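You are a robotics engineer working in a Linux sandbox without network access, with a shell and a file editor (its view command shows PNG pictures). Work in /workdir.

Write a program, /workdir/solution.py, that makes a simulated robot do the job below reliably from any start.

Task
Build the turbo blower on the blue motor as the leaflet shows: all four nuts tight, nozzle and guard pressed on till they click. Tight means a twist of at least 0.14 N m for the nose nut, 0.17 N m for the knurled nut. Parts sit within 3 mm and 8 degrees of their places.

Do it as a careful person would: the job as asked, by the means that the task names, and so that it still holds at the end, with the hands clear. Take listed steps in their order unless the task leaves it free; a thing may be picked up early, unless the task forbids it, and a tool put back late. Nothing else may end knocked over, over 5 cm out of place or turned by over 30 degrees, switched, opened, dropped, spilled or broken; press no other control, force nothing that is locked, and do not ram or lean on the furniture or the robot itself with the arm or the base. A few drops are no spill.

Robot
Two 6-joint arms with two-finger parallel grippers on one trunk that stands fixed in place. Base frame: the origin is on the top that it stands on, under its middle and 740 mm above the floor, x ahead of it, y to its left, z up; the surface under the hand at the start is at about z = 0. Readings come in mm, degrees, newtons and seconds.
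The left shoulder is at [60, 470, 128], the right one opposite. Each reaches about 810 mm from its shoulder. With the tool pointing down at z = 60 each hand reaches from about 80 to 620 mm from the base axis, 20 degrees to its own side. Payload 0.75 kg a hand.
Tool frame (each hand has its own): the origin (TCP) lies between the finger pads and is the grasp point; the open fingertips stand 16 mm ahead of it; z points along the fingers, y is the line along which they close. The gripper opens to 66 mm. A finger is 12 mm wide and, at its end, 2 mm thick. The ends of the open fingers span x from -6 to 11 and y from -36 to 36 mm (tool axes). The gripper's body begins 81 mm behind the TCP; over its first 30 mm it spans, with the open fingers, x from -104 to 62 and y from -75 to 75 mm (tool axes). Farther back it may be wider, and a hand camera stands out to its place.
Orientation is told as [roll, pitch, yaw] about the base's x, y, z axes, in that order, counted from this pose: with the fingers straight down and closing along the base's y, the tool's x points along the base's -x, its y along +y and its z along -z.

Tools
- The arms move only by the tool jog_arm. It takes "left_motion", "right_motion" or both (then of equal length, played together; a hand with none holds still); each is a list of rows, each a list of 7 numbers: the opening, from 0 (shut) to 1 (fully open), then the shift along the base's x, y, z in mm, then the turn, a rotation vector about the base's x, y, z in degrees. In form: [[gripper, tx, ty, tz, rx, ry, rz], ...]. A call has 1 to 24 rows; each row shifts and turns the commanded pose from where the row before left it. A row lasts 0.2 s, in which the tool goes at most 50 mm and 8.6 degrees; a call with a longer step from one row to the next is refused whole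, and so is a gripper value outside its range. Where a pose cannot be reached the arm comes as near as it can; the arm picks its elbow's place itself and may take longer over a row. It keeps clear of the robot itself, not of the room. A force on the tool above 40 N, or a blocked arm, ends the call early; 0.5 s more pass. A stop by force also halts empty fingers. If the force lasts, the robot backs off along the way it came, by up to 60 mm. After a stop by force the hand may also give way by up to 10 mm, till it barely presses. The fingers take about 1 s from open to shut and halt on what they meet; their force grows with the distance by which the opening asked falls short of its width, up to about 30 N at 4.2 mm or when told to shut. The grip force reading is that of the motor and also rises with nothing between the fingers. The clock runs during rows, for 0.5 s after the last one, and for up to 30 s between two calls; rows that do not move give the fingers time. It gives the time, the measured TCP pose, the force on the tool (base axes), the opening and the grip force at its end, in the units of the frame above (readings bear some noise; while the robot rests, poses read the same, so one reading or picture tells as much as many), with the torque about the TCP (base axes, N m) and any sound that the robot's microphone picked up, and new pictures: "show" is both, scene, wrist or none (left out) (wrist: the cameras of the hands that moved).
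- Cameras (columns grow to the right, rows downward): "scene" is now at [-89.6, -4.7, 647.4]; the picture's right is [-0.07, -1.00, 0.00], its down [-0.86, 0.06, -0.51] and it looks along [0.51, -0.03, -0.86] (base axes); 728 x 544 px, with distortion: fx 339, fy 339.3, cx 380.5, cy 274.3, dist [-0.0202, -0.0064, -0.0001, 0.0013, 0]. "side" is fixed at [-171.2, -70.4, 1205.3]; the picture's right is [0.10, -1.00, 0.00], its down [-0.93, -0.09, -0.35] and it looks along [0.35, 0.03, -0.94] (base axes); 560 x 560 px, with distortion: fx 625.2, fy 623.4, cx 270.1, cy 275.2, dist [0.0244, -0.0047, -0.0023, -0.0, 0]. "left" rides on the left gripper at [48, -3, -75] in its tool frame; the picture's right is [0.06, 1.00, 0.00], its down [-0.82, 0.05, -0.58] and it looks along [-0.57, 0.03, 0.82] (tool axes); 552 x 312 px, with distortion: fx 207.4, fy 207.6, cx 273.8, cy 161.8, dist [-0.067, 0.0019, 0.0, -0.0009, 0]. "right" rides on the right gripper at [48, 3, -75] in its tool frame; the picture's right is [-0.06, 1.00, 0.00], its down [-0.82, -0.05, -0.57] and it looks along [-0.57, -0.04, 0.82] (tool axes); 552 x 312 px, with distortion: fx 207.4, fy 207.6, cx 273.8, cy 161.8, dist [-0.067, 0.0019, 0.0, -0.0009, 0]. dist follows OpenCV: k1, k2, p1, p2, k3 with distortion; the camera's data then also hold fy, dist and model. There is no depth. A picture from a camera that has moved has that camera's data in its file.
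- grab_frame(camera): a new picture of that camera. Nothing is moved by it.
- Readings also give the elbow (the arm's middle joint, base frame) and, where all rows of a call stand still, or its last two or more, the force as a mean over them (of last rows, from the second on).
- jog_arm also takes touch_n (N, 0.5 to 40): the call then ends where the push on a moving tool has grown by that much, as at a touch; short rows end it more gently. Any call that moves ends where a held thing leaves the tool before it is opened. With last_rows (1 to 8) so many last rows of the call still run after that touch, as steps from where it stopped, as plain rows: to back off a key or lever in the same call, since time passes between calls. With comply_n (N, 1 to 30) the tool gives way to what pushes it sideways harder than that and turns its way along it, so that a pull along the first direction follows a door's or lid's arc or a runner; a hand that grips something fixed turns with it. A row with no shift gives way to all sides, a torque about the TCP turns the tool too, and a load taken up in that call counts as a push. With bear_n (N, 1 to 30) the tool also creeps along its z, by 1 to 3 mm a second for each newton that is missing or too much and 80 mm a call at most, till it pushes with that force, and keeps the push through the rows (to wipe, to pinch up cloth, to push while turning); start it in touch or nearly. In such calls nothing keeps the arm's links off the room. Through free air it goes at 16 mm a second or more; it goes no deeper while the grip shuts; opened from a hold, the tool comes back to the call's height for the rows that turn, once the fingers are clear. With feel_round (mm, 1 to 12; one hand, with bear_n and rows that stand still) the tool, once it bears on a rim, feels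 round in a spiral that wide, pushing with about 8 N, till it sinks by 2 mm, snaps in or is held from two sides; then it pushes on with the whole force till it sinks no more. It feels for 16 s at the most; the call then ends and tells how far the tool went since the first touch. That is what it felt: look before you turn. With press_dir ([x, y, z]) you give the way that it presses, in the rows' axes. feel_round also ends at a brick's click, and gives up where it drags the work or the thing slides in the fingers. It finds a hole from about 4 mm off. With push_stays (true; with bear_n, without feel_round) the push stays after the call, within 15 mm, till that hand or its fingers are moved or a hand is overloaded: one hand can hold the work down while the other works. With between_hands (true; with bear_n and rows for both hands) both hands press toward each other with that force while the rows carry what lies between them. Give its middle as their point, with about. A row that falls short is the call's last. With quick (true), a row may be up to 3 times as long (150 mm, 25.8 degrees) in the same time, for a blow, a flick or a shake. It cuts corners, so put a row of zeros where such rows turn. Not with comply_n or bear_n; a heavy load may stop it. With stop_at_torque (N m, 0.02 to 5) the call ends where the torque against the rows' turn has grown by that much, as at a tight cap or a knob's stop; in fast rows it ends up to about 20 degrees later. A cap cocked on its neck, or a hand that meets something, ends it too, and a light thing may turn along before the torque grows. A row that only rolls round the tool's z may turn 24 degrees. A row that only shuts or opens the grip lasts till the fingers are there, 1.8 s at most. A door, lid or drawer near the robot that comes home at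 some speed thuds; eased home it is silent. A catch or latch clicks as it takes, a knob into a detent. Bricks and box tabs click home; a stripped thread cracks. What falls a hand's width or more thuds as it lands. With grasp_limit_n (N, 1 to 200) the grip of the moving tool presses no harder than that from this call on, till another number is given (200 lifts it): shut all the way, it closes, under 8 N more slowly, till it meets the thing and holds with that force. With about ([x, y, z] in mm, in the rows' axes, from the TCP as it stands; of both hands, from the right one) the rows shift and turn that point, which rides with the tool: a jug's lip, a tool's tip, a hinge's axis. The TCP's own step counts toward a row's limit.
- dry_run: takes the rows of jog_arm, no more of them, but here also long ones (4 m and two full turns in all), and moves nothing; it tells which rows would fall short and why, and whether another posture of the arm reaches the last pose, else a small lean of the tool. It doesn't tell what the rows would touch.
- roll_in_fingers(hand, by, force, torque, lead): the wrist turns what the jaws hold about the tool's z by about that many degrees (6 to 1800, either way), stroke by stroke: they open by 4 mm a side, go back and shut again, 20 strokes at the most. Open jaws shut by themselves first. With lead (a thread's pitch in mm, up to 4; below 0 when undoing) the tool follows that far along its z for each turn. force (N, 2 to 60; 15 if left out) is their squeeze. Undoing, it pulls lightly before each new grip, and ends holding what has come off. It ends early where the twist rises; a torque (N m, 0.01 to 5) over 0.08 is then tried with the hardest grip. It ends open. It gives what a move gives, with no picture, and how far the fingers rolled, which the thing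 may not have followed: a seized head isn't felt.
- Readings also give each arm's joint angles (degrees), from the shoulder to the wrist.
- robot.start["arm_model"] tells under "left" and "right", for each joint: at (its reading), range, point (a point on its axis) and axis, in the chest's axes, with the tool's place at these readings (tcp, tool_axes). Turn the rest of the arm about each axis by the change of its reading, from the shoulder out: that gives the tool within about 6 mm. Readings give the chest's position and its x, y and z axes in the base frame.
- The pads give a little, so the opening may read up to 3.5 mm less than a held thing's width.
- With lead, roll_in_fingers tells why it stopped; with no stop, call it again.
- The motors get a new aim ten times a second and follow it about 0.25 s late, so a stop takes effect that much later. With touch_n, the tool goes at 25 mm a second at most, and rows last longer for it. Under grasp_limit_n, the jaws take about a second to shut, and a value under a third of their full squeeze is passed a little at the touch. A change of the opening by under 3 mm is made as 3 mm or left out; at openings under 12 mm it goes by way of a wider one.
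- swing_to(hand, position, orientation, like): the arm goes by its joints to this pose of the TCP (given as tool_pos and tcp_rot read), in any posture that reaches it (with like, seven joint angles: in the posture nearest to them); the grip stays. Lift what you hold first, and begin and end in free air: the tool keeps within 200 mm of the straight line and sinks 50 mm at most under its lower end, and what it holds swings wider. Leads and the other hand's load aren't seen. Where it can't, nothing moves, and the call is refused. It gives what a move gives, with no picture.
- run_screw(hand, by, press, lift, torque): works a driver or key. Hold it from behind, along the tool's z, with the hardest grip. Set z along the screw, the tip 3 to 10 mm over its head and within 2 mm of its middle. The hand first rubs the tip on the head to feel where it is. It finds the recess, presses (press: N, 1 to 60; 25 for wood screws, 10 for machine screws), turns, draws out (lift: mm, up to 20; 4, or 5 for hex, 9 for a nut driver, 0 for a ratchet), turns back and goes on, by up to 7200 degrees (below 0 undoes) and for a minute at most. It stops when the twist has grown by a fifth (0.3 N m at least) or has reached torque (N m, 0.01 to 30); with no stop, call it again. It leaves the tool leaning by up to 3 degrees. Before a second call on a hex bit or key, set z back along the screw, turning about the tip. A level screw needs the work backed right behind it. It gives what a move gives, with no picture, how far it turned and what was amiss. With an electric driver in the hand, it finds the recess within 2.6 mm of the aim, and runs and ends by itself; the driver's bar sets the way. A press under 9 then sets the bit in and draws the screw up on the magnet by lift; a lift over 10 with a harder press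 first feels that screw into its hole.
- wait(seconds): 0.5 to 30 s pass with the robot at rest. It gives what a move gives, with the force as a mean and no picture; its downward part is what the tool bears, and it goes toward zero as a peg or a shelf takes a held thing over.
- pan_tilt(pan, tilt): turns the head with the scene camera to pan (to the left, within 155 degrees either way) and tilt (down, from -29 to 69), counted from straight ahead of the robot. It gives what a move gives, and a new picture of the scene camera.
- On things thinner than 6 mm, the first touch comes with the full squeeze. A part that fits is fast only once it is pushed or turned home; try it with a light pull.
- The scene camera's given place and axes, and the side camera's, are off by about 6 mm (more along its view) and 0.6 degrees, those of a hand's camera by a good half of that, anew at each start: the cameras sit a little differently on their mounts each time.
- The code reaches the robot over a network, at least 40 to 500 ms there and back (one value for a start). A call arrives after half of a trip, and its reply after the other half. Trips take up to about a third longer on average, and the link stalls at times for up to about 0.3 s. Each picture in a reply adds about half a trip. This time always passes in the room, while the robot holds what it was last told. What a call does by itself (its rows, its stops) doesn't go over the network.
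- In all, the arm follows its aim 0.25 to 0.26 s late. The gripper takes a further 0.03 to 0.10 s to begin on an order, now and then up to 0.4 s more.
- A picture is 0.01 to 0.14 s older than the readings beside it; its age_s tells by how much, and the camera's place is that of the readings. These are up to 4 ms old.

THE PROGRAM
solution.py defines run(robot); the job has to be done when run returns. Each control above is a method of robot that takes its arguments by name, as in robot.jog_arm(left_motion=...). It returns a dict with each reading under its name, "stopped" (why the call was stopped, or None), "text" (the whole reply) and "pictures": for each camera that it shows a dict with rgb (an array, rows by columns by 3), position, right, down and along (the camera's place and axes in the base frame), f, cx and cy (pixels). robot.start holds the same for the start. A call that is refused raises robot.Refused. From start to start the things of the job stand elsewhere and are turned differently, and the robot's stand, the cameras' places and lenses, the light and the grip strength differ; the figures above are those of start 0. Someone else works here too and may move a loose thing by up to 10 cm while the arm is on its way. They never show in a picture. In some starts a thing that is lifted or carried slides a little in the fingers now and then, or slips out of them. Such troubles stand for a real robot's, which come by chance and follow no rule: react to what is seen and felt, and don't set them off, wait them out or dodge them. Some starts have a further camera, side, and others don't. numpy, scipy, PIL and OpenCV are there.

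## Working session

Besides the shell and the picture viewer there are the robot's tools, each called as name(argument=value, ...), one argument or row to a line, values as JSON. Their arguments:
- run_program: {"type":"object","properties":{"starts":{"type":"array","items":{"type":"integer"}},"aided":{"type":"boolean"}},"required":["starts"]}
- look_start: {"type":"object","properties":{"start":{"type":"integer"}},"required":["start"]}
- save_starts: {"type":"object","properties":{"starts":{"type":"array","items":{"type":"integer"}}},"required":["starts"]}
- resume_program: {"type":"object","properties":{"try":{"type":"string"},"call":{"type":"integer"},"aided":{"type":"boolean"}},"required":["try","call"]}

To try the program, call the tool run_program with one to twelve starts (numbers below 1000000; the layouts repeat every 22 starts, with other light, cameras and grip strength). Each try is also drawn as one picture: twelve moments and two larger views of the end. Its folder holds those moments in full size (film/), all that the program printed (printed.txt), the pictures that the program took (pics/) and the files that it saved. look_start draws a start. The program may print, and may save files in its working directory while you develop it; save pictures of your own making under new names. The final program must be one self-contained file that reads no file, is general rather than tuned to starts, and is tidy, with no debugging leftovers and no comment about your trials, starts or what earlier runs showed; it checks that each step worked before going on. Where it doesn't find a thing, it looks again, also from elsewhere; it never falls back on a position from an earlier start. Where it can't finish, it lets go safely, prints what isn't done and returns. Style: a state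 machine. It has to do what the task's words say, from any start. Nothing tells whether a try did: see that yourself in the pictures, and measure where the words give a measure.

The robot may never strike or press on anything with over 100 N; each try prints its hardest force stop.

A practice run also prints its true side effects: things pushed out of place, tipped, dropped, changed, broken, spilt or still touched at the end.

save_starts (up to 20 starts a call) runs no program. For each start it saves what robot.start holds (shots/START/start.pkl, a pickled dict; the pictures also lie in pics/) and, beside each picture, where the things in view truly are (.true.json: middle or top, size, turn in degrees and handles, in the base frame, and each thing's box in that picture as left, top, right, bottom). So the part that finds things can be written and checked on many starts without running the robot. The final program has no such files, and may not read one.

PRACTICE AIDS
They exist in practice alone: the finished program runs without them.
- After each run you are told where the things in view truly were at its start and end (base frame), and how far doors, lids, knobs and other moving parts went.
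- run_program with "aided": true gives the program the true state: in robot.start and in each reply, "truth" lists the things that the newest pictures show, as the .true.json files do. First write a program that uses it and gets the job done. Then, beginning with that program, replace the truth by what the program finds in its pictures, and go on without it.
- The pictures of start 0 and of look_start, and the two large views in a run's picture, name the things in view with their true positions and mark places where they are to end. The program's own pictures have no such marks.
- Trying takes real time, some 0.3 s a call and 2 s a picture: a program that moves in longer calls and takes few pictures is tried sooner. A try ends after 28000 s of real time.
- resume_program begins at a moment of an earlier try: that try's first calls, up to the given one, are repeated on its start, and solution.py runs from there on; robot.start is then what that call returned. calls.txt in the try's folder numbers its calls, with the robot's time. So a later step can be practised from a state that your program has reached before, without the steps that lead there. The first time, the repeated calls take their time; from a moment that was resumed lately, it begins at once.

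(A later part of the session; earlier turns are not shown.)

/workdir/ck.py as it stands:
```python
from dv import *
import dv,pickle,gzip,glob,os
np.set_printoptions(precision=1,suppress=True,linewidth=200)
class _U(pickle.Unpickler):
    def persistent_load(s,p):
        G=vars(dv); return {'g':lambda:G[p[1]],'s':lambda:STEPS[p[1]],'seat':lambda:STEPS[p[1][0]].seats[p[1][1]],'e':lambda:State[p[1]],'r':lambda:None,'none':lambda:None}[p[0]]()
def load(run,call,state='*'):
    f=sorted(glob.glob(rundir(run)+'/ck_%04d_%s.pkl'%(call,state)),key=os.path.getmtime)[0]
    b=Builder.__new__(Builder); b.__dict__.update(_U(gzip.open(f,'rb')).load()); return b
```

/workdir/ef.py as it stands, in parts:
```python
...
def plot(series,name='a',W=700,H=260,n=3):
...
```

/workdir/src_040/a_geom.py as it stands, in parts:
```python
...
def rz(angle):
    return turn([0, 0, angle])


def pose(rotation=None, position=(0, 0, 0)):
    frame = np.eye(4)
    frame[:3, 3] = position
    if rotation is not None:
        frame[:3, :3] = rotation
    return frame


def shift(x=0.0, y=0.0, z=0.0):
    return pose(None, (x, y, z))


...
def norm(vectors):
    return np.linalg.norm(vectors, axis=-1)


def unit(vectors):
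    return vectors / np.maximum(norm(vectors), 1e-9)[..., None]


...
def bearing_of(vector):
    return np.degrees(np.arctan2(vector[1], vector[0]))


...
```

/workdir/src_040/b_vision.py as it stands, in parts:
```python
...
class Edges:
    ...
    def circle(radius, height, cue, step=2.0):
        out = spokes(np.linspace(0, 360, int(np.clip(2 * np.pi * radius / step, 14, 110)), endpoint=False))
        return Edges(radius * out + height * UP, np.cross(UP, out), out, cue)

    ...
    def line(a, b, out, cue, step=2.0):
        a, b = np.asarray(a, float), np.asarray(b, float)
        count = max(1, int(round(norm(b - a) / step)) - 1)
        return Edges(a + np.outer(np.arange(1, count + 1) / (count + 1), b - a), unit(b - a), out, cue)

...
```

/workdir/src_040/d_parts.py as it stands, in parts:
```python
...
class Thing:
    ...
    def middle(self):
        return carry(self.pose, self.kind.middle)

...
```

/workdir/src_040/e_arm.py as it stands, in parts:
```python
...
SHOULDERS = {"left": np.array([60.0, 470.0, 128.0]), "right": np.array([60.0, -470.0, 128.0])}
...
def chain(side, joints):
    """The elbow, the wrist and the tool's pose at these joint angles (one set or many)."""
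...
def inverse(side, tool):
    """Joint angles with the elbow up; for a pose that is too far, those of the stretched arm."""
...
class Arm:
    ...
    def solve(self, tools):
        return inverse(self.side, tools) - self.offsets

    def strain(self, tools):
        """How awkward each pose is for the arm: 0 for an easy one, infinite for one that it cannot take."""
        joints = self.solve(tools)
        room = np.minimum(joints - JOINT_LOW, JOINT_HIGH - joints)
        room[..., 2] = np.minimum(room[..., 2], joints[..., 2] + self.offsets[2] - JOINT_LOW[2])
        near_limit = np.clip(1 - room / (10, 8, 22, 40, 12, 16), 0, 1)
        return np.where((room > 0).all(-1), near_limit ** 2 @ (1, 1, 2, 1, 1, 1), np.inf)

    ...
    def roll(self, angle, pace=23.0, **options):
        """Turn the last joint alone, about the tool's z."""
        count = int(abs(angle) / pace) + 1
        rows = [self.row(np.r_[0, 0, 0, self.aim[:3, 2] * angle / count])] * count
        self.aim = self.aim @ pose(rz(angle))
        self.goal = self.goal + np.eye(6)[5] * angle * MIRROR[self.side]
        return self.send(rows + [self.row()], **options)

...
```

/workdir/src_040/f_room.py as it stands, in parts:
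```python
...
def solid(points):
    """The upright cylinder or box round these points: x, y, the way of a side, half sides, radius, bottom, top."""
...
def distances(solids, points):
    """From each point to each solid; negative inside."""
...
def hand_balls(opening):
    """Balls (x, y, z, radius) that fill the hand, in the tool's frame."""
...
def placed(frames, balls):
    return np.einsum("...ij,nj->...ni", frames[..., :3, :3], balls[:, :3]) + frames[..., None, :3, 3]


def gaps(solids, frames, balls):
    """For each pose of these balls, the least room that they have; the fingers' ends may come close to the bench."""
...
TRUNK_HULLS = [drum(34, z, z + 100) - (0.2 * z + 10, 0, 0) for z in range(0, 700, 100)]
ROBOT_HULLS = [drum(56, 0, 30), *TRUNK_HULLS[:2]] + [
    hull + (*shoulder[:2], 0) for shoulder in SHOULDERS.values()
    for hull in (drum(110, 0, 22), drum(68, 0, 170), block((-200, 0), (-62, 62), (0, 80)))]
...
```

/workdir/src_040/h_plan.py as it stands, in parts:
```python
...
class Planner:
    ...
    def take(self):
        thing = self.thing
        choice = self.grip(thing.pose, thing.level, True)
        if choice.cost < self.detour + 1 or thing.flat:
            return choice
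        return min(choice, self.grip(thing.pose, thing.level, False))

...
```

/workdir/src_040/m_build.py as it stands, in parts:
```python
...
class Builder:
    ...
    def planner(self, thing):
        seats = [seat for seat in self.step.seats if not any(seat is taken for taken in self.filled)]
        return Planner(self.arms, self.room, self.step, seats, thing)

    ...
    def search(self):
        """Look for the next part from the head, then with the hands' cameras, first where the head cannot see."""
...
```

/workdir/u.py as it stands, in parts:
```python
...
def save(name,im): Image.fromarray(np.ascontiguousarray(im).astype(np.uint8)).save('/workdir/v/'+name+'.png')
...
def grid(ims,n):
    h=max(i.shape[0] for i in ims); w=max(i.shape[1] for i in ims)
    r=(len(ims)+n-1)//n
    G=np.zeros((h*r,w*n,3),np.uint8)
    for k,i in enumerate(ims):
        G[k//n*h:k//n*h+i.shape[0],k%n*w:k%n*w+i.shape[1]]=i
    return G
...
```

run_program(
  starts=[21,18],
  aided=true,
)

```text
start 21: the program ran to its end; ended at 201 s after 812 calls; force stops 0; side effects: none; picture: runs/042_start21/film.png
truly, at the start (base frame, mm): foil bearing middle [452.0, 94.0, 11.0], turned -2.0 degrees; thrust collar middle [186.0, 496.0, 8.0], turned 88.0 degrees; small impeller middle [140.0, 93.0, 23.0], turned 162.0 degrees; spacer sleeve middle [476.0, 237.0, 8.0], turned 124.0 degrees; diffuser vane middle [424.0, 273.0, 12.0], turned 59.0 degrees; diffuser vane middle [505.0, 40.0, 12.0], turned -80.0 degrees; diffuser vane middle [463.0, 506.0, 12.0], turned 79.0 degrees; diffuser vane middle [284.0, 406.0, 12.0], turned 28.0 degrees; diffuser vane middle [226.0, 250.0, 12.0], turned -81.0 degrees; diffuser vane middle [438.0, 169.0, 12.0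], turned 170.0 degrees; diffuser vane middle [298.0, 326.0, 12.0], turned -35.0 degrees; scroll casing middle [386.0, -147.0, 35.0], turned -96.0 degrees; nose nut middle [266.0, 216.0, 10.0], turned 53.0 degrees; knurled nut middle [189.0, -16.0, 9.0], turned 62.0 degrees; knurled nut middle [358.0, -337.0, 9.0], turned 31.0 degrees; knurled nut middle [451.0, -285.0, 9.0], turned 86.0 degrees
truly, at the end (base frame, mm): foil bearing middle [452.0, 94.0, 11.0], turned -2.0 degrees; thrust collar middle [186.0, 496.0, 8.0], turned 88.0 degrees; small impeller middle [140.0, 93.0, 23.0], turned 162.0 degrees; spacer sleeve middle [476.0, 237.0, 8.0], turned 124.0 degrees; diffuser vane middle [424.0, 273.0, 12.0], turned 59.0 degrees; diffuser vane middle [505.0, 40.0, 12.0], turned -80.0 degrees; diffuser vane middle [463.0, 506.0, 12.0], turned 79.0 degrees; diffuser vane middle [284.0, 406.0, 12.0], turned 28.0 degrees; diffuser vane middle [226.0, 250.0, 12.0], turned -81.0 degrees; diffuser vane middle [438.0, 169.0, 12.0], turned 170.0 degrees; diffuser vane middle [298.0, 326.0, 12.0], turned -35.0 degrees; scroll casing middle [386.0, -147.0, 35.0], turned -96.0 degrees; nose nut middle [266.0, 216.0, 10.0], turned 53.0 degrees; knurled nut middle [189.0, -16.0, 9.0], turned 62.0 degrees; knurled nut middle [358.0, -337.0, 9.0], turned 31.0 degrees; knurled nut middle [451.0, -285.0, 9.0], turned 86.0 degrees
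end DONE left 18 built 0 calls 12 [] 0

start 18: the program ran to its end; ended at 219 s after 812 calls; force stops 0; side effects: none; picture: runs/042_start18/film.png
truly, at the start (base frame, mm): foil bearing middle [449.0, 351.0, 11.0], turned -141.0 degrees; thrust collar middle [216.0, 280.0, 8.0], turned -5.0 degrees; small impeller middle [330.0, 562.0, 23.0], turned 160.0 degrees; spacer sleeve middle [240.0, -68.0, 8.0], turned -81.0 degrees; diffuser vane middle [407.0, 162.0, 12.0], turned -33.0 degrees; diffuser vane middle [161.0, 389.0, 12.0], turned 114.0 degrees; diffuser vane middle [349.0, 160.0, 12.0], turned -78.0 degrees; diffuser vane middle [485.0, -20.0, 12.0], turned -155.0 degrees; diffuser vane middle [197.0, 165.0, 12.0], turned 24.0 degrees; diffuser vane middle [276.0, 277.0, 12.0], turned -99.0 degrees; diffuser vane middle [491.0, -68.0, 12.0], turned 127.0 degrees; scroll casing middle [359.0, -226.0, 35.0], turned -10.0 degrees; nose nut middle [215.0, 79.0, 10.0], turned -157.0 degrees; knurled nut middle [122.0, -213.0, 9.0], turned -144.0 degrees; knurled nut middle [166.0, -348.0, 9.0], turned -50.0 degrees; knurled nut middle [396.0, -349.0, 9.0], turned 111.0 degrees
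truly, at the end (base frame, mm): foil bearing middle [449.0, 351.0, 11.0], turned -141.0 degrees; thrust collar middle [216.0, 280.0, 8.0], turned -5.0 degrees; small impeller middle [330.0, 562.0, 23.0], turned 160.0 degrees; spacer sleeve middle [240.0, -68.0, 8.0], turned -81.0 degrees; diffuser vane middle [407.0, 162.0, 12.0], turned -33.0 degrees; diffuser vane middle [161.0, 389.0, 12.0], turned 114.0 degrees; diffuser vane middle [349.0, 160.0, 12.0], turned -78.0 degrees; diffuser vane middle [485.0, -20.0, 12.0], turned -155.0 degrees; diffuser vane middle [197.0, 165.0, 12.0], turned 24.0 degrees; diffuser vane middle [276.0, 277.0, 12.0], turned -99.0 degrees; diffuser vane middle [491.0, -68.0, 12.0], turned 127.0 degrees; scroll casing middle [359.0, -226.0, 35.0], turned -10.0 degrees; nose nut middle [215.0, 79.0, 10.0], turned -157.0 degrees; knurled nut middle [122.0, -213.0, 9.0], turned -144.0 degrees; knurled nut middle [166.0, -348.0, 9.0], turned -50.0 degrees; knurled nut middle [396.0, -349.0, 9.0], turned 111.0 degrees
end DONE left 18 built 0 calls 12 [] 0
```

```bash
cd /workdir; cat > dry.py <<'E'
from dv import *
import pickle,re,glob,collections
D=[]
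for f in glob.glob('runs/042_*/dry.pkl'): D+=pickle.load(open(f,'rb'))
R=[]
for op,tr,P,t in D:
    m=re.search(r'\(row (\d+): ([^;]*); short by ([\d.]+) mm and ([\d.]+)',t)
    R.append((op,tr,P,int(m.group(1)) if m else 0,m.group(2) if m else t[:40],float(m.group(3)) if m else 0,float(m.group(4)) if m else 0))
if __name__=='__main__':
    print(len(R),collections.Counter((r[1],r[4],r[3]>4) for r in R))
    print(collections.Counter(round(r[5]) for r in R if r[3]>4 and 'body' in r[4]))
E
python dry.py
```

```text
1600 Counter({(False, "the arm would meet the robot's body", True): 950, (False, 'every row is in reach', False): 247, (True, "the arm would meet the robot's body", True): 214, (True, 'every row is in reach', False): 178, (True, 'joint 6 at its end (1 is at the shoulder)', True): 7, (False, 'joint 6 at its end (1 is at the shoulder)', True): 3, (True, "the arm would meet the robot's body", False): 1})
Counter({9: 152, 6: 152, 7: 149, 4: 142, 10: 141, 8: 136, 5: 133, 3: 80, 11: 68, 12: 11})
```

```bash
cd /workdir && cat > dry2.py <<'E'
from dry import *
import matplotlib; matplotlib.use('Agg'); import matplotlib.pyplot as plt
np.set_printoptions(precision=0,suppress=True,linewidth=200)
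S=SHOULDERS['left']
B=[]
for op,tr,P,row,why,sh,an in R:
    if row>4 and 'body' in why:
        d=unit(P[-1,:3,3]-P[-2,:3,3]); B.append((op,tr,shift(*-d*(sh-3))@P[row-1]))
fig,ax=plt.subplots(2,3,figsize=(16,10))
base=[b for b in B if not b[1]]
T=np.array([b[2] for b in base]); ops=np.array([b[0] for b in base])
# all hand ball surfaces nearest to axis in r,z
for op in (66,20,35,0):
    bl=hand_balls(op); C=placed(T[ops==op],bl); r=norm(C[...,:2]-S[:2])-bl[:,3]
    for a,sel in zip(ax.ravel(),(bl[:,2]>-15,(bl[:,2]<=-15)&(bl[:,2]>-70),(bl[:,2]==-87),(bl[:,0]>30),(bl[:,0]<-40),(bl[:,2]<=-120))):
        rr=r[:,sel]; i=rr.argmin(1); a.plot(rr.min(1),C[:,sel][np.arange(len(i)),i,2],'.',ms=3,label=str(op))
for a,t in zip(ax.ravel(),'tips fingers rail cam d405 wrist'.split()): a.set_title(t); a.grid(); a.set_xlim(40,220); a.legend()
plt.tight_layout(); plt.savefig('v/a.png',dpi=70)
E
python dry2.py
```

```text
Traceback (most recent call last):
  File "/workdir/dry2.py", line 2, in <module>
    import matplotlib; matplotlib.use('Agg'); import matplotlib.pyplot as plt
    ^^^^^^^^^^^^^^^^^
ModuleNotFoundError: No module named 'matplotlib'
```

View /workdir/v/a.png

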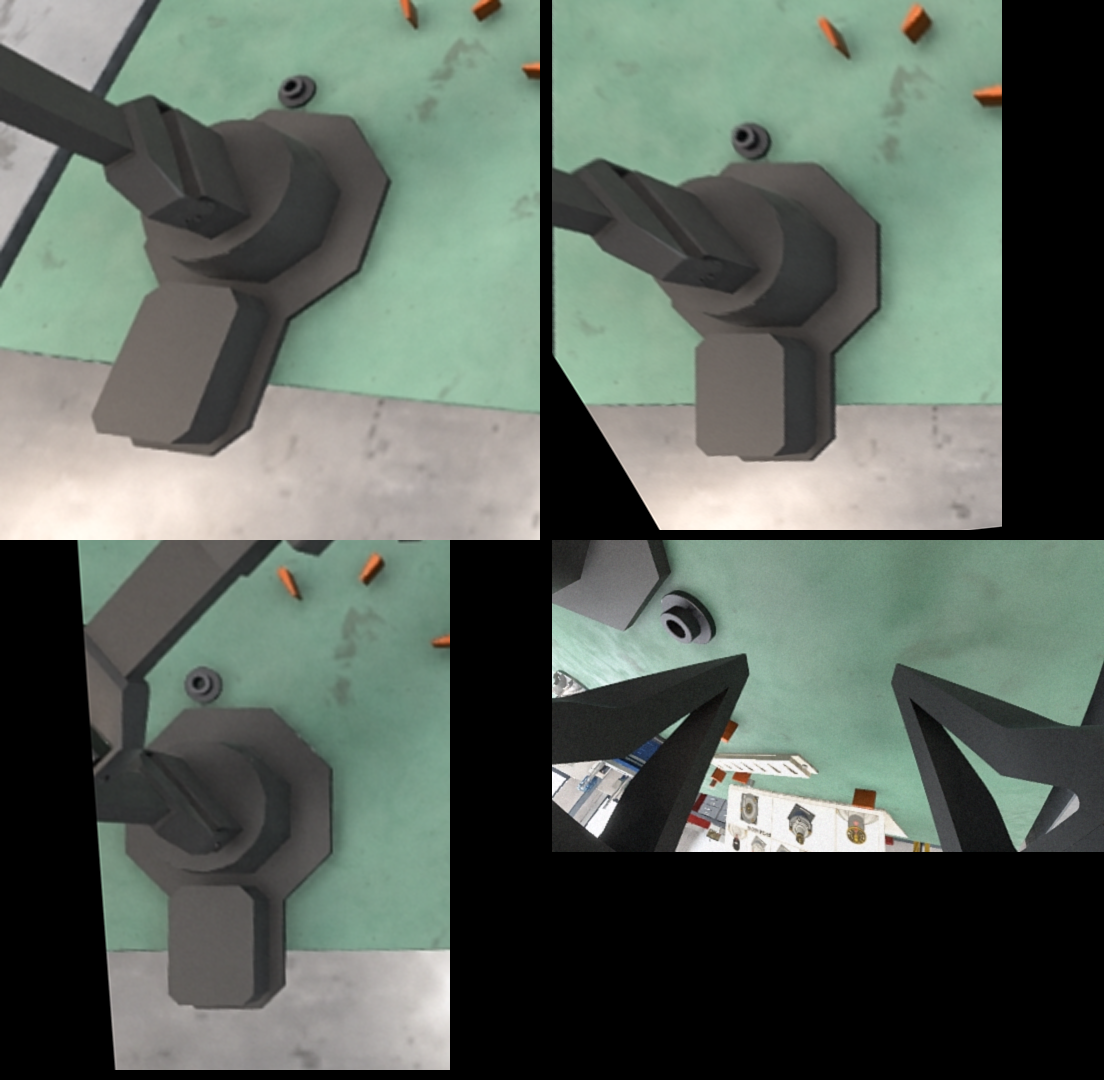

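```bash
cd /workdir && cat > dry2.py <<'E'
from dry import *
np.set_printoptions(precision=0,suppress=True,linewidth=200)
S=SHOULDERS['left']
B=[]
for op,tr,P,row,why,sh,an in R:
    if row>4 and 'body' in why:
        d=unit(P[-1,:3,3]-P[-2,:3,3]); B.append((op,tr,shift(*-d*(sh-3))@P[row-1]))
if __name__=='__main__':
  base=[b for b in B if not b[1]]
  T=np.array([b[2] for b in base]); ops=np.array([b[0] for b in base])
  ims=[np.full((480,400,3),255,np.uint8) for _ in range(6)]
  for im,t in zip(ims,'tips fingers rail cam d405 wrist'.split()):
    for r in range(40,240,20): cv2.line(im,((r-40)*2,0),((r-40)*2,479),(220,220,220)); cv2.putText(im,str(r),((r-40)*2,12),0,.35,(0,0,0))
    for z in range(0,380,40): cv2.line(im,(0,int(470-z*1.2)),(399,int(470-z*1.2)),(220,220,220)); cv2.putText(im,str(z),(0,int(470-z*1.2)),0,.35,(0,0,0))
    cv2.putText(im,t,(300,40),0,.6,(0,0,0))
  for op,col in zip((66,20,35,0),((255,0,0),(0,160,0),(0,0,255),(0,0,0))):
    bl=hand_balls(op); C=placed(T[ops==op],bl); r=norm(C[...,:2]-S[:2])-bl[:,3]
    for im,sel in zip(ims,(bl[:,2]>-15,(bl[:,2]<=-15)&(bl[:,2]>-70),(bl[:,2]==-87),(bl[:,0]>30),(bl[:,0]<-40),(bl[:,2]<=-120))):
        rr=r[:,sel]; i=rr.argmin(1)
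        for a,b in zip(rr.min(1),C[:,sel][np.arange(len(i)),i,2]): cv2.circle(im,(int((a-40)*2),int(470-b*1.2)),1,col,-1)
  save('a',grid(ims,3))
E
python dry2.py
```

```text
(no output)
```

View /workdir/v/a.png

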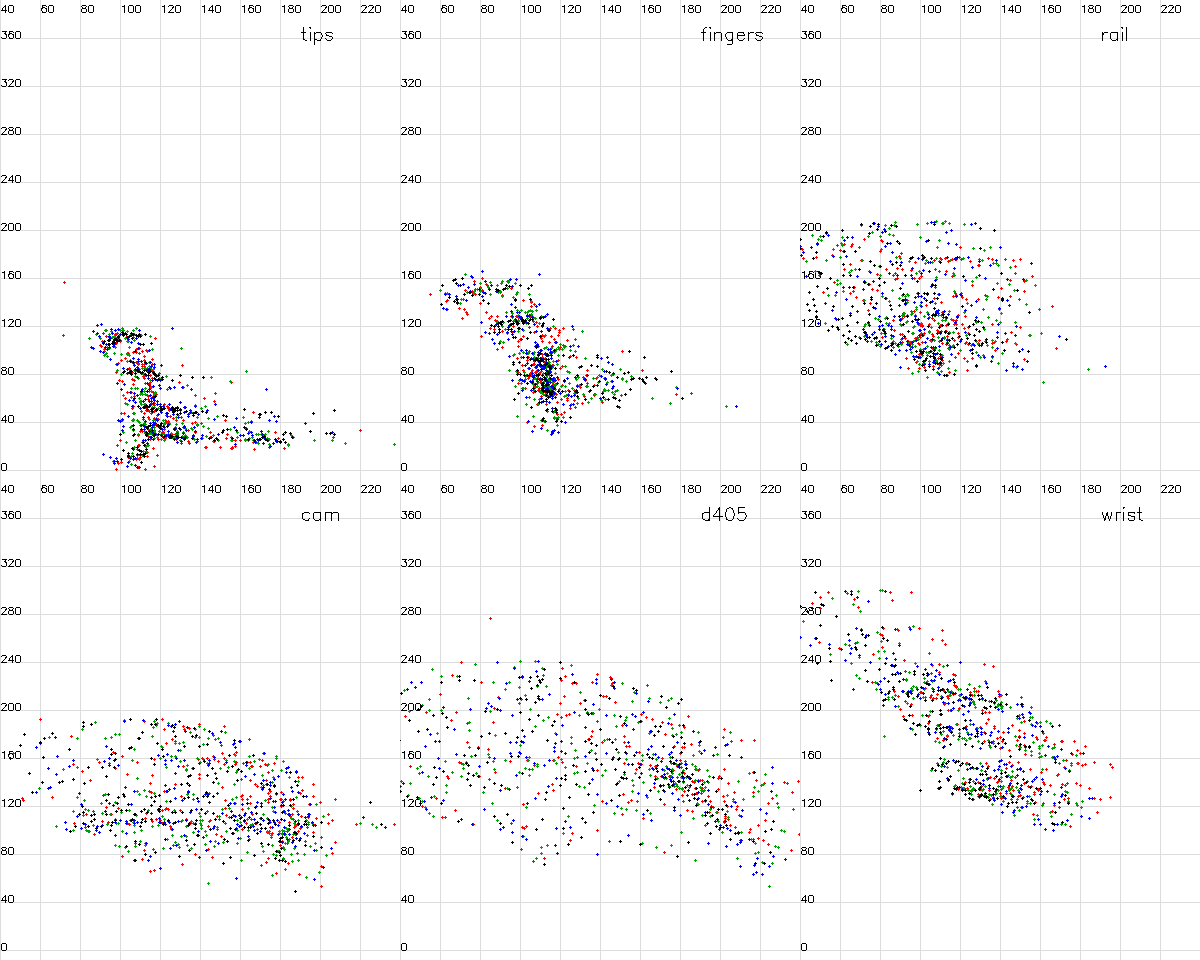

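```bash
cd /workdir && cat > dry3.py <<'E'
from dry2 import *
base=[b for b in B if not b[1]]
T=np.array([b[2] for b in base]); ops=np.array([b[0] for b in base])
rel=T[:,:3,3]-S*(1,1,0); r=norm(rel[:,:2]); az=np.degrees(np.arctan2(rel[:,1],rel[:,0]))
def feats(i):
    M=rz(-az[i])@T[i,:3,:3]; return np.r_[r[i],az[i],rel[i,2],ops[i],np.degrees(np.arcsin(-M[0,2])),np.degrees(np.arcsin(M[1,2])),bearing_of(M[:,0]),inverse('left',T[i])]
print('r az z op lean side xdir joints')
for i in np.argsort(-r)[:300:12]: print(feats(i))
ims=[]
for z in (17,25,40,70,100):
    im=np.full((400,400,3),255,np.uint8)
    for q in range(100,240,20): cv2.line(im,(0,400-(q-80)*2),(399,400-(q-80)*2),(220,220,220)); cv2.putText(im,str(q),(0,400-(q-80)*2),0,.35,(0,0,0))
    for i in np.flatnonzero(np.abs(rel[:,2]-z)<1):
        f=feats(i); c=int(np.clip((f[4]+25)/70*255,0,255)); cv2.circle(im,(int(200+f[6]),int(400-(r[i]-80)*2)),2,(c,0,255-c),-1)
    cv2.putText(im,'z %d'%z,(300,40),0,.6,(0,0,0)); ims.append(im)
save('a',grid(ims,3))
E
python dry3.py
```

```text
r az z op lean side xdir joints
[ 263.   37.   17.   35.  -22.   -0.   19.  -37.  -12.  152.    1.   18. -163.]
[ 217.   35.   25.   35.  -13.   22.   20.  -11.  -12.  152.  -40.   44. -103.]
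[211. -25.  17.  66. -18.  14.  36.  43. -18. 158. -38.  32. -94.]
[204. -75.  25.   0. -18.  17.  74.  97. -20. 158. -39.  37. -56.]
[201. -14.  17.  20. -10.  19. -89.  36. -14. 154. -33.  42. 136.]
[197.  -5.  25.  35. -18. -21. -52. -23. -18. 159.  43.  42.  67.]
[ 193.  -60.   17.   66.  -11.   21. -102.   85.  -15.  156.  -37.   43.  130.]
[190. -22.  25.  20. -20.   7. 146.  34. -29. 163. -23.  29.  -2.]
[188.   1.  17.  20.  -3. -16. -89. -18. -13. 152.  22.  46.  58.]
[185.  23.  25.  66.  -4.   4. 113. -18. -20. 154.  -6.  43. -58.]
[ 182.   61.   25.   35.  -16.    8. -128.  -48.  -28.  161.  -20.   34.   79.]
[ 179.    9.   25.   20.  -10.   20.    5.   16.  -19.  157.  -32.   47. -125.]
[175. -64.  17.  20.  -4.  12. -60.  79. -19. 156. -18.  43. 147.]
[173. -21.  70.  66. -15. -23. -86. -12. -31. 156.  33.  59.  47.]
[170.  62.  17.  66.   2.   5. 111. -56. -17. 153.  -6.  47. -59.]
[168.  14.  40.  35. -12.  19. -89.  13. -27. 158. -30.  51. 136.]
[ 166.   48.   17.   66.    7.  -20. -115.  -68.   -9.  150.   20.   55.   32.]
[164.  17.  17.  66.  15.   4. 108. -13.  -9. 147.  -4.  57. -65.]
[ 162.  -13.   70.   66.  -17.   17.  -12.   43.  -39.  158.  -28.   57. -145.]
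[160.  20.  40.  66.  17.  14. -82.  -8.  -9. 144. -11.  67. 119.]
[159. -50.  25.  66.  15.  19.  62.  68.  -7. 146. -15.  63. -89.]
[ 157.  -14.   17.   20.    1.    6. -129.   21.  -20.  156.   -8.   46.   64.]
[156.  14.  40.  20. -17.  13. 177.  11. -37. 164. -26.  47.  41.]
[154. -86.  25.  35.  -1.  -9. -58.  75. -24. 157.  12.  48. 103.]
[ 153.    8.   25.   66.   11.   24.   33.   15.   -9.  149.  -20.   62. -110.]
```

View /workdir/v/a.png

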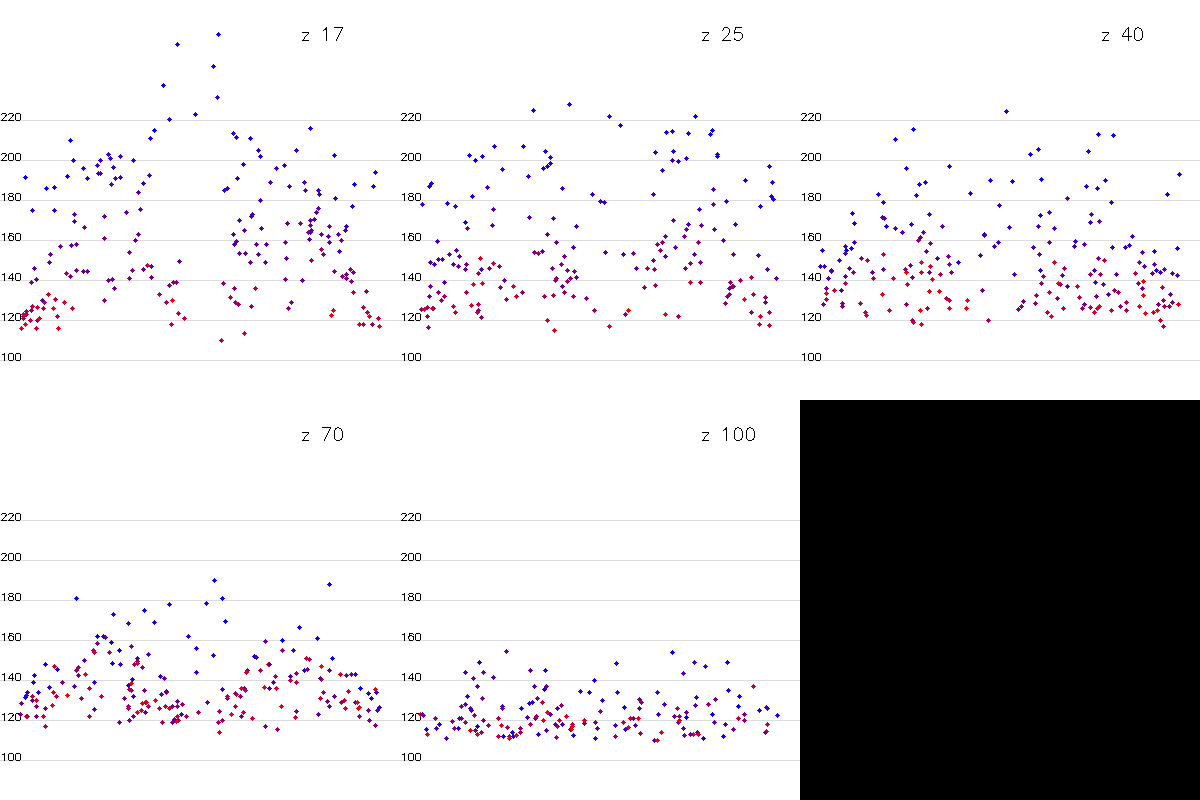

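```bash
cd /workdir && cat > dry4.py <<'E'
from dry2 import *
from scipy.optimize import least_squares as LS
np.set_printoptions(precision=1)
base=[b for b in B if not b[1]]
T=np.array([b[2] for b in base]); ops=np.array([b[0] for b in base])
bl=hand_balls(0); C=np.zeros((len(T),len(bl),3))
for op in set(ops): C[ops==op]=placed(T[ops==op],hand_balls(op))
C-=S*(1,1,0)
grp=np.select([bl[:,2]>-15,bl[:,2]>-70,bl[:,2]==-87,bl[:,0]>30,bl[:,0]<-40],[0,1,2,3,4],5)
def dist(p,C):
    zc,R0,x0=p[:3]
    return norm(C-(x0,0,zc))-R0
def f(p): return (dist(p,C)-bl[:,3]-np.r_[p[3],0,p[4:8]][grp]).min(1)
r=LS(f,[40,100,0,0,0,0,0,0],loss='soft_l1',f_scale=2); e=f(r.x); print(r.x,np.percentile(e,[0,1,5,25,50,75,95,99,100]))
print(np.bincount(grp[(dist(r.x,C)-bl[:,3]-np.r_[r.x[3],0,r.x[4:8]][grp]).argmin(1)]))
def f2(p): return (dist(p,C)-bl[:,3]).min(1)
r=LS(f2,[40,100,0],loss='soft_l1',f_scale=2); e=f2(r.x); print(r.x,np.percentile(e,[0,1,5,25,50,75,95,99,100]))
# trunk
tr=[b for b in B if b[1]]; T2=np.array([b[2] for b in tr]); o2=np.array([b[0] for b in tr])
sol=np.array([solid(h) for h in ROBOT_HULLS[:1]+TRUNK_HULLS])
g=np.array([(distances(sol,placed(t,hand_balls(o))).min(-1)-hand_balls(o)[:,3]).min() for t,o in zip(T2,o2)])
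el,wr,_=chain('left',inverse('left',T2)); fore=el+(wr-el)*np.linspace(0,1,11)[:,None,None]; gf=distances(sol,fore).min((0,2))-36
print('trunk hand',np.percentile(g,[0,1,5,25,50,75,95,99,100])); print('trunk min',np.percentile(np.minimum(g,gf),[0,1,5,25,50,75,95,99,100]))
for i in np.argsort(-np.minimum(g,gf))[:100:8]:
    b=hand_balls(o2[i]); c=placed(T2[i],b); k=(distances(sol,c).min(-1)-b[:,3]).argmin(); print(T2[i,:3,3],'%.0f %.0f'%(g[i],gf[i]),b[k],c[k],wr[i])
E
python dry4.py
```

```text
[ 43.2 109.2   7.4  -0.3  -6.2  -7.6 -22.9   0. ] [-24.  -17.6 -10.9  -4.3   0.    4.   10.6  18.4  32. ]
[359 300 190  57  44]
[ 35.7 109.3   7.7] [-28.1 -23.4 -16.1  -5.   -0.    4.7   9.7  12.5  20.4]
trunk hand [-31.6 -29.6 -20.1  -9.5  -2.3   2.8  10.   34.8  41.4]
trunk min [-31.6 -29.6 -20.7 -10.3  -3.9   1.5   7.9  10.1  17.6]
[41.8 43.5 70. ] 18 102 [  0.  -18.7  14.5   1.6] [48.4 35.3 48.8] [132.9  16.6 245.7]
[ 83.2 -61.7  17. ] 8 33 [ 48.   0. -79.  12.] [ 39.7 -21.6  88. ] [ 68.4 -33.4 214.1]
[140.5 -13.4  40. ] 7 45 [-13. -62. -87.  17.] [46.3 12.7 85. ] [ 56.   76.4 197.1]
[  54.1 -106.6   17. ] 5 72 [ 13. -62. -87.  17.] [ 39.5 -26.2  87. ] [114.3 -32.4 192.4]
[88.6 79.  17. ] 4 6 [   0.    0. -200.   38.] [ 42.8  21.  202.8] [ 42.8  21.1 202.6]
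[ 65.  -62.8  17. ] 3 48 [  7.   29.5 -22.    8.5] [ 57.6 -31.8  36.6] [ 84.9 -41.5 214.6]
[47.4 44.  40. ] 2 84 [ 7.  -1.2 14.5  1.6] [35.6 47.8 29.7] [122.2   8.2 221.7]
[155.7 -14.3  17. ] 1 58 [ -88.   10. -110.   25.] [44.6 24.5 95.2] [ 98.1   3.7 207.4]
[ 73.8 -19.   25. ] 0 124 [-3.5 15.8  0.   4.4] [ 58.5 -15.7  29.4] [141.5  90.3 177.8]
[ 80.5 -78.9  40. ] -0 46 [ 13.  62. -87.  17.] [ 39.5  -4.1 105.7] [ 81.  -11.2 227.9]
[ 71.9 -13.5  40. ] -1 113 [ 7.  11.2 14.5  1.6] [ 55.3 -13.8  29.6] [139.1  69.7 208.7]
[121.2  13.8  17. ] -2 1 [   0.    0. -200.   38.] [ 39.  -14.  197.2] [ 39.2 -13.9 196.9]
[ 75.3 -24.1  17. ] -2 76 [ 8.  36.3  8.   2.7] [55.6  8.4 17.4] [117.2 -50.5 210.5]
```

```bash
cd /workdir && cat > dry5.py <<'E'
from dry2 import *
from scipy.optimize import least_squares as LS
np.set_printoptions(precision=1)
base=[b for b in B if not b[1]]
T=np.array([b[2] for b in base]); ops=np.array([b[0] for b in base])
rel=T[:,:3,3]-S*(1,1,0)
def parts(p):
    c=np.array([p[0],p[1],p[2]]); L=np.einsum('nji,nj->ni',T[:,:3,:3],c-rel); L[:,1]=np.abs(L[:,1])
    H=p[3:].reshape(-1,4); P=H[None,:,:3]+np.array([0,.5,0])*ops[:,None,None]*(np.arange(len(H))<3)[None,:,None]
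    return norm(L[:,None]-P)-H[:,3]
def f(p): return np.r_[parts(p).min(1),0.03*(p-p0)]
p0=np.r_[7,0,40,np.array([(3,3,5,112),(0,12,-22,120),(0,15,-55,125),(0,60,-87,122),(48,0,-79,115),(-88,0,-110,112),(0,0,-90,135),(0,0,-160,140)]).ravel()]
r=LS(f,p0,loss='soft_l1',f_scale=2); e=parts(r.x).min(1); print(r.x[:3]); print(np.c_[r.x[3:].reshape(-1,4),np.bincount(parts(r.x).argmin(1),minlength=8)]); print(np.percentile(e,[0,1,5,25,50,75,95,99,100]))
az=np.degrees(np.arctan2(rel[:,1],rel[:,0]))
print([ (a,round(np.median(e[np.abs(az-a)<7.5]),1)) for a in range(-90,70,15)])
print([ (z,round(np.median(e[np.abs(rel[:,2]-z)<1]),1)) for z in (17,25,40,70,100)])
E
python dry5.py
```

```text
[ 7.6  1.  48. ]
[[   1.3   -1.     6.6  117.6  339. ]
 [  -1.7    0.9  -37.   134.   175. ]
 [  -2.7   -0.4  -67.4  147.5  276. ]
 [  -4.    71.7 -128.   131.9  104. ]
 [  71.1    4.  -133.7  113.6   21. ]
 [-105.7   26.9 -149.7  120.1   35. ]
 [   0.     0.   -90.   135.     0. ]
 [   0.     0.  -160.   140.     0. ]]
[-20.5 -12.4  -9.   -3.7   0.    3.6   9.1  14.8  24.2]
[(-90, np.float64(4.8)), (-75, np.float64(-3.0)), (-60, np.float64(-0.2)), (-45, np.float64(2.6)), (-30, np.float64(0.5)), (-15, np.float64(-2.2)), (0, np.float64(-3.1)), (15, np.float64(-1.2)), (30, np.float64(2.6)), (45, np.float64(1.6)), (60, np.float64(-0.8))]
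[(17, np.float64(-0.2)), (25, np.float64(-0.1)), (40, np.float64(-0.3)), (70, np.float64(0.5)), (100, np.float64(0.4))]
```

```bash
cd /workdir && cat dv.py && cat > t1.py <<'E'
from ck import *
b=load('40_21',63,'SHOVE'); th=b.thing; pl=b.planner(th); g=pl.grips; arm=b.arms[0]
print(th.middle,th.pose[2,2],th.level,[ (t.kind.name,t.middle.round()) for t in b.room.loose if norm(t.middle-th.middle)<150])
tools=th.pose@g.tools; st=arm.strain(tools); so=arm.strain(tools@shift(z=-55))
gap=np.min([gaps(pl.solids,tools@shift(z=-55*s),hand_balls(34)) for s in (0,.35,1)],0)
ok=np.isfinite(st+so+g.risk); print(ok.sum(),np.sort(gap[ok])[-5:])
for i in np.flatnonzero(ok)[np.argsort(-gap[ok])[:6]]: print(g.side[i],g.slant[i],g.roll[i],gap[i],st[i],so[i],arm.solve(tools[i]))
print(pl.take().cost)
E
python t1.py
```

```text
import glob as _g
from ef import *
import ef as _ef
for _f in sorted(_g.glob('/workdir/src/[a-y]_*.py')): exec(compile(open(_f).read(),_f,'exec'))
def mkview(p): rgb(p); return View(p)
def overlay(v,items,k=4,pad=12,box=None,covered=None):
    im=up((np.clip(v.colour,0,1)*255).astype(np.uint8),k); A=[]
    for shape,T in items:
        tc=inv(v.pose)@T; e=shape.edges(inv(tc)[:3,3]); at,n=e.in_picture(v,tc); ok=v.shows(at,covered); A.append(at)
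        if ok.sum():
            o,f=find_steps(v,at,n,e.cue,1.5); good=f&(abs(o)<.8)
            draw(im,at[ok&good],k,(0,255,255),1); draw(im,at[ok&~good],k,(255,0,255),1)
    if box is None:
        A=np.vstack(A); box=[*(A.min(0)-pad),*(A.max(0)+pad)]
    b=np.clip(np.array(box),0,[v.colour.shape[1]-1,v.colour.shape[0]-1]*2).astype(int)*k
    return im[b[1]:max(b[3],b[1]+4),b[0]:max(b[2],b[0]+4)]
def fitsize(im,w,h):
    s=min(w/im.shape[1],h/im.shape[0]); return cv2.resize(im,(max(1,int(im.shape[1]*s)),max(1,int(im.shape[0]*s))),interpolation=cv2.INTER_AREA if s<1 else cv2.INTER_CUBIC)
def search_xy(v,shape,T,half,step,covered=None,yaws=(0,)):
    a=np.arange(-half,half+.01,step); best=(-9,None)
    for y in yaws:
        U=T.copy(); U[:3,:3]=rz(y)@T[:3,:3]; e=shape.edges(carry(inv(U),v.pose[:3,3])); e=e[::max(1,len(e.points)//70)]
        F=np.array([shift(x,y)@U for x in a for y in a]); s=edge_scores(v,e,F,covered)
        if s.max()>best[0]: best=(s.max(),F[s.argmax()])
    return best
[185.6 493.9   5.5] 0.9999995490282366 0.0 [('diffuser vane', array([286., 407.,  12.])), ('thrust collar', array([186., 494.,   5.])), ('impeller', array([188., 481.,  22.]))]
518 [-13.7 -13.7 -13.4 -13.4 -13.3]
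270 -20 0 -13.26229305267334 0.7452976840388855 0.13724184739624098 [ -37.1  -20.5  157.4   19.1   56.7 -136.3]
285 -30 -12 -13.436906051635741 0.24284940962853674 0.0 [ -43.5   -8.9  151.7   21.5   64.7 -132.5]
105 30 12 -13.436906051635741 0.22455646249301567 0.0 [-44.8  -7.7 151.4  20.9  64.2  46.4]
75 20 0 -13.659428024291993 0.44978107119634764 0.02964222267932295 [-34.  -16.1 154.4  15.4  57.8  34.2]
90 20 0 -13.662136459350586 0.6990107969052987 0.12076409700056429 [-38.7 -19.2 157.   18.8  56.2  42.2]
75 10 0 -13.96223487854004 0.7994604328260047 0.16774870099043565 [-25.  -24.2 157.9   9.6  52.8  47.1]
inf
```

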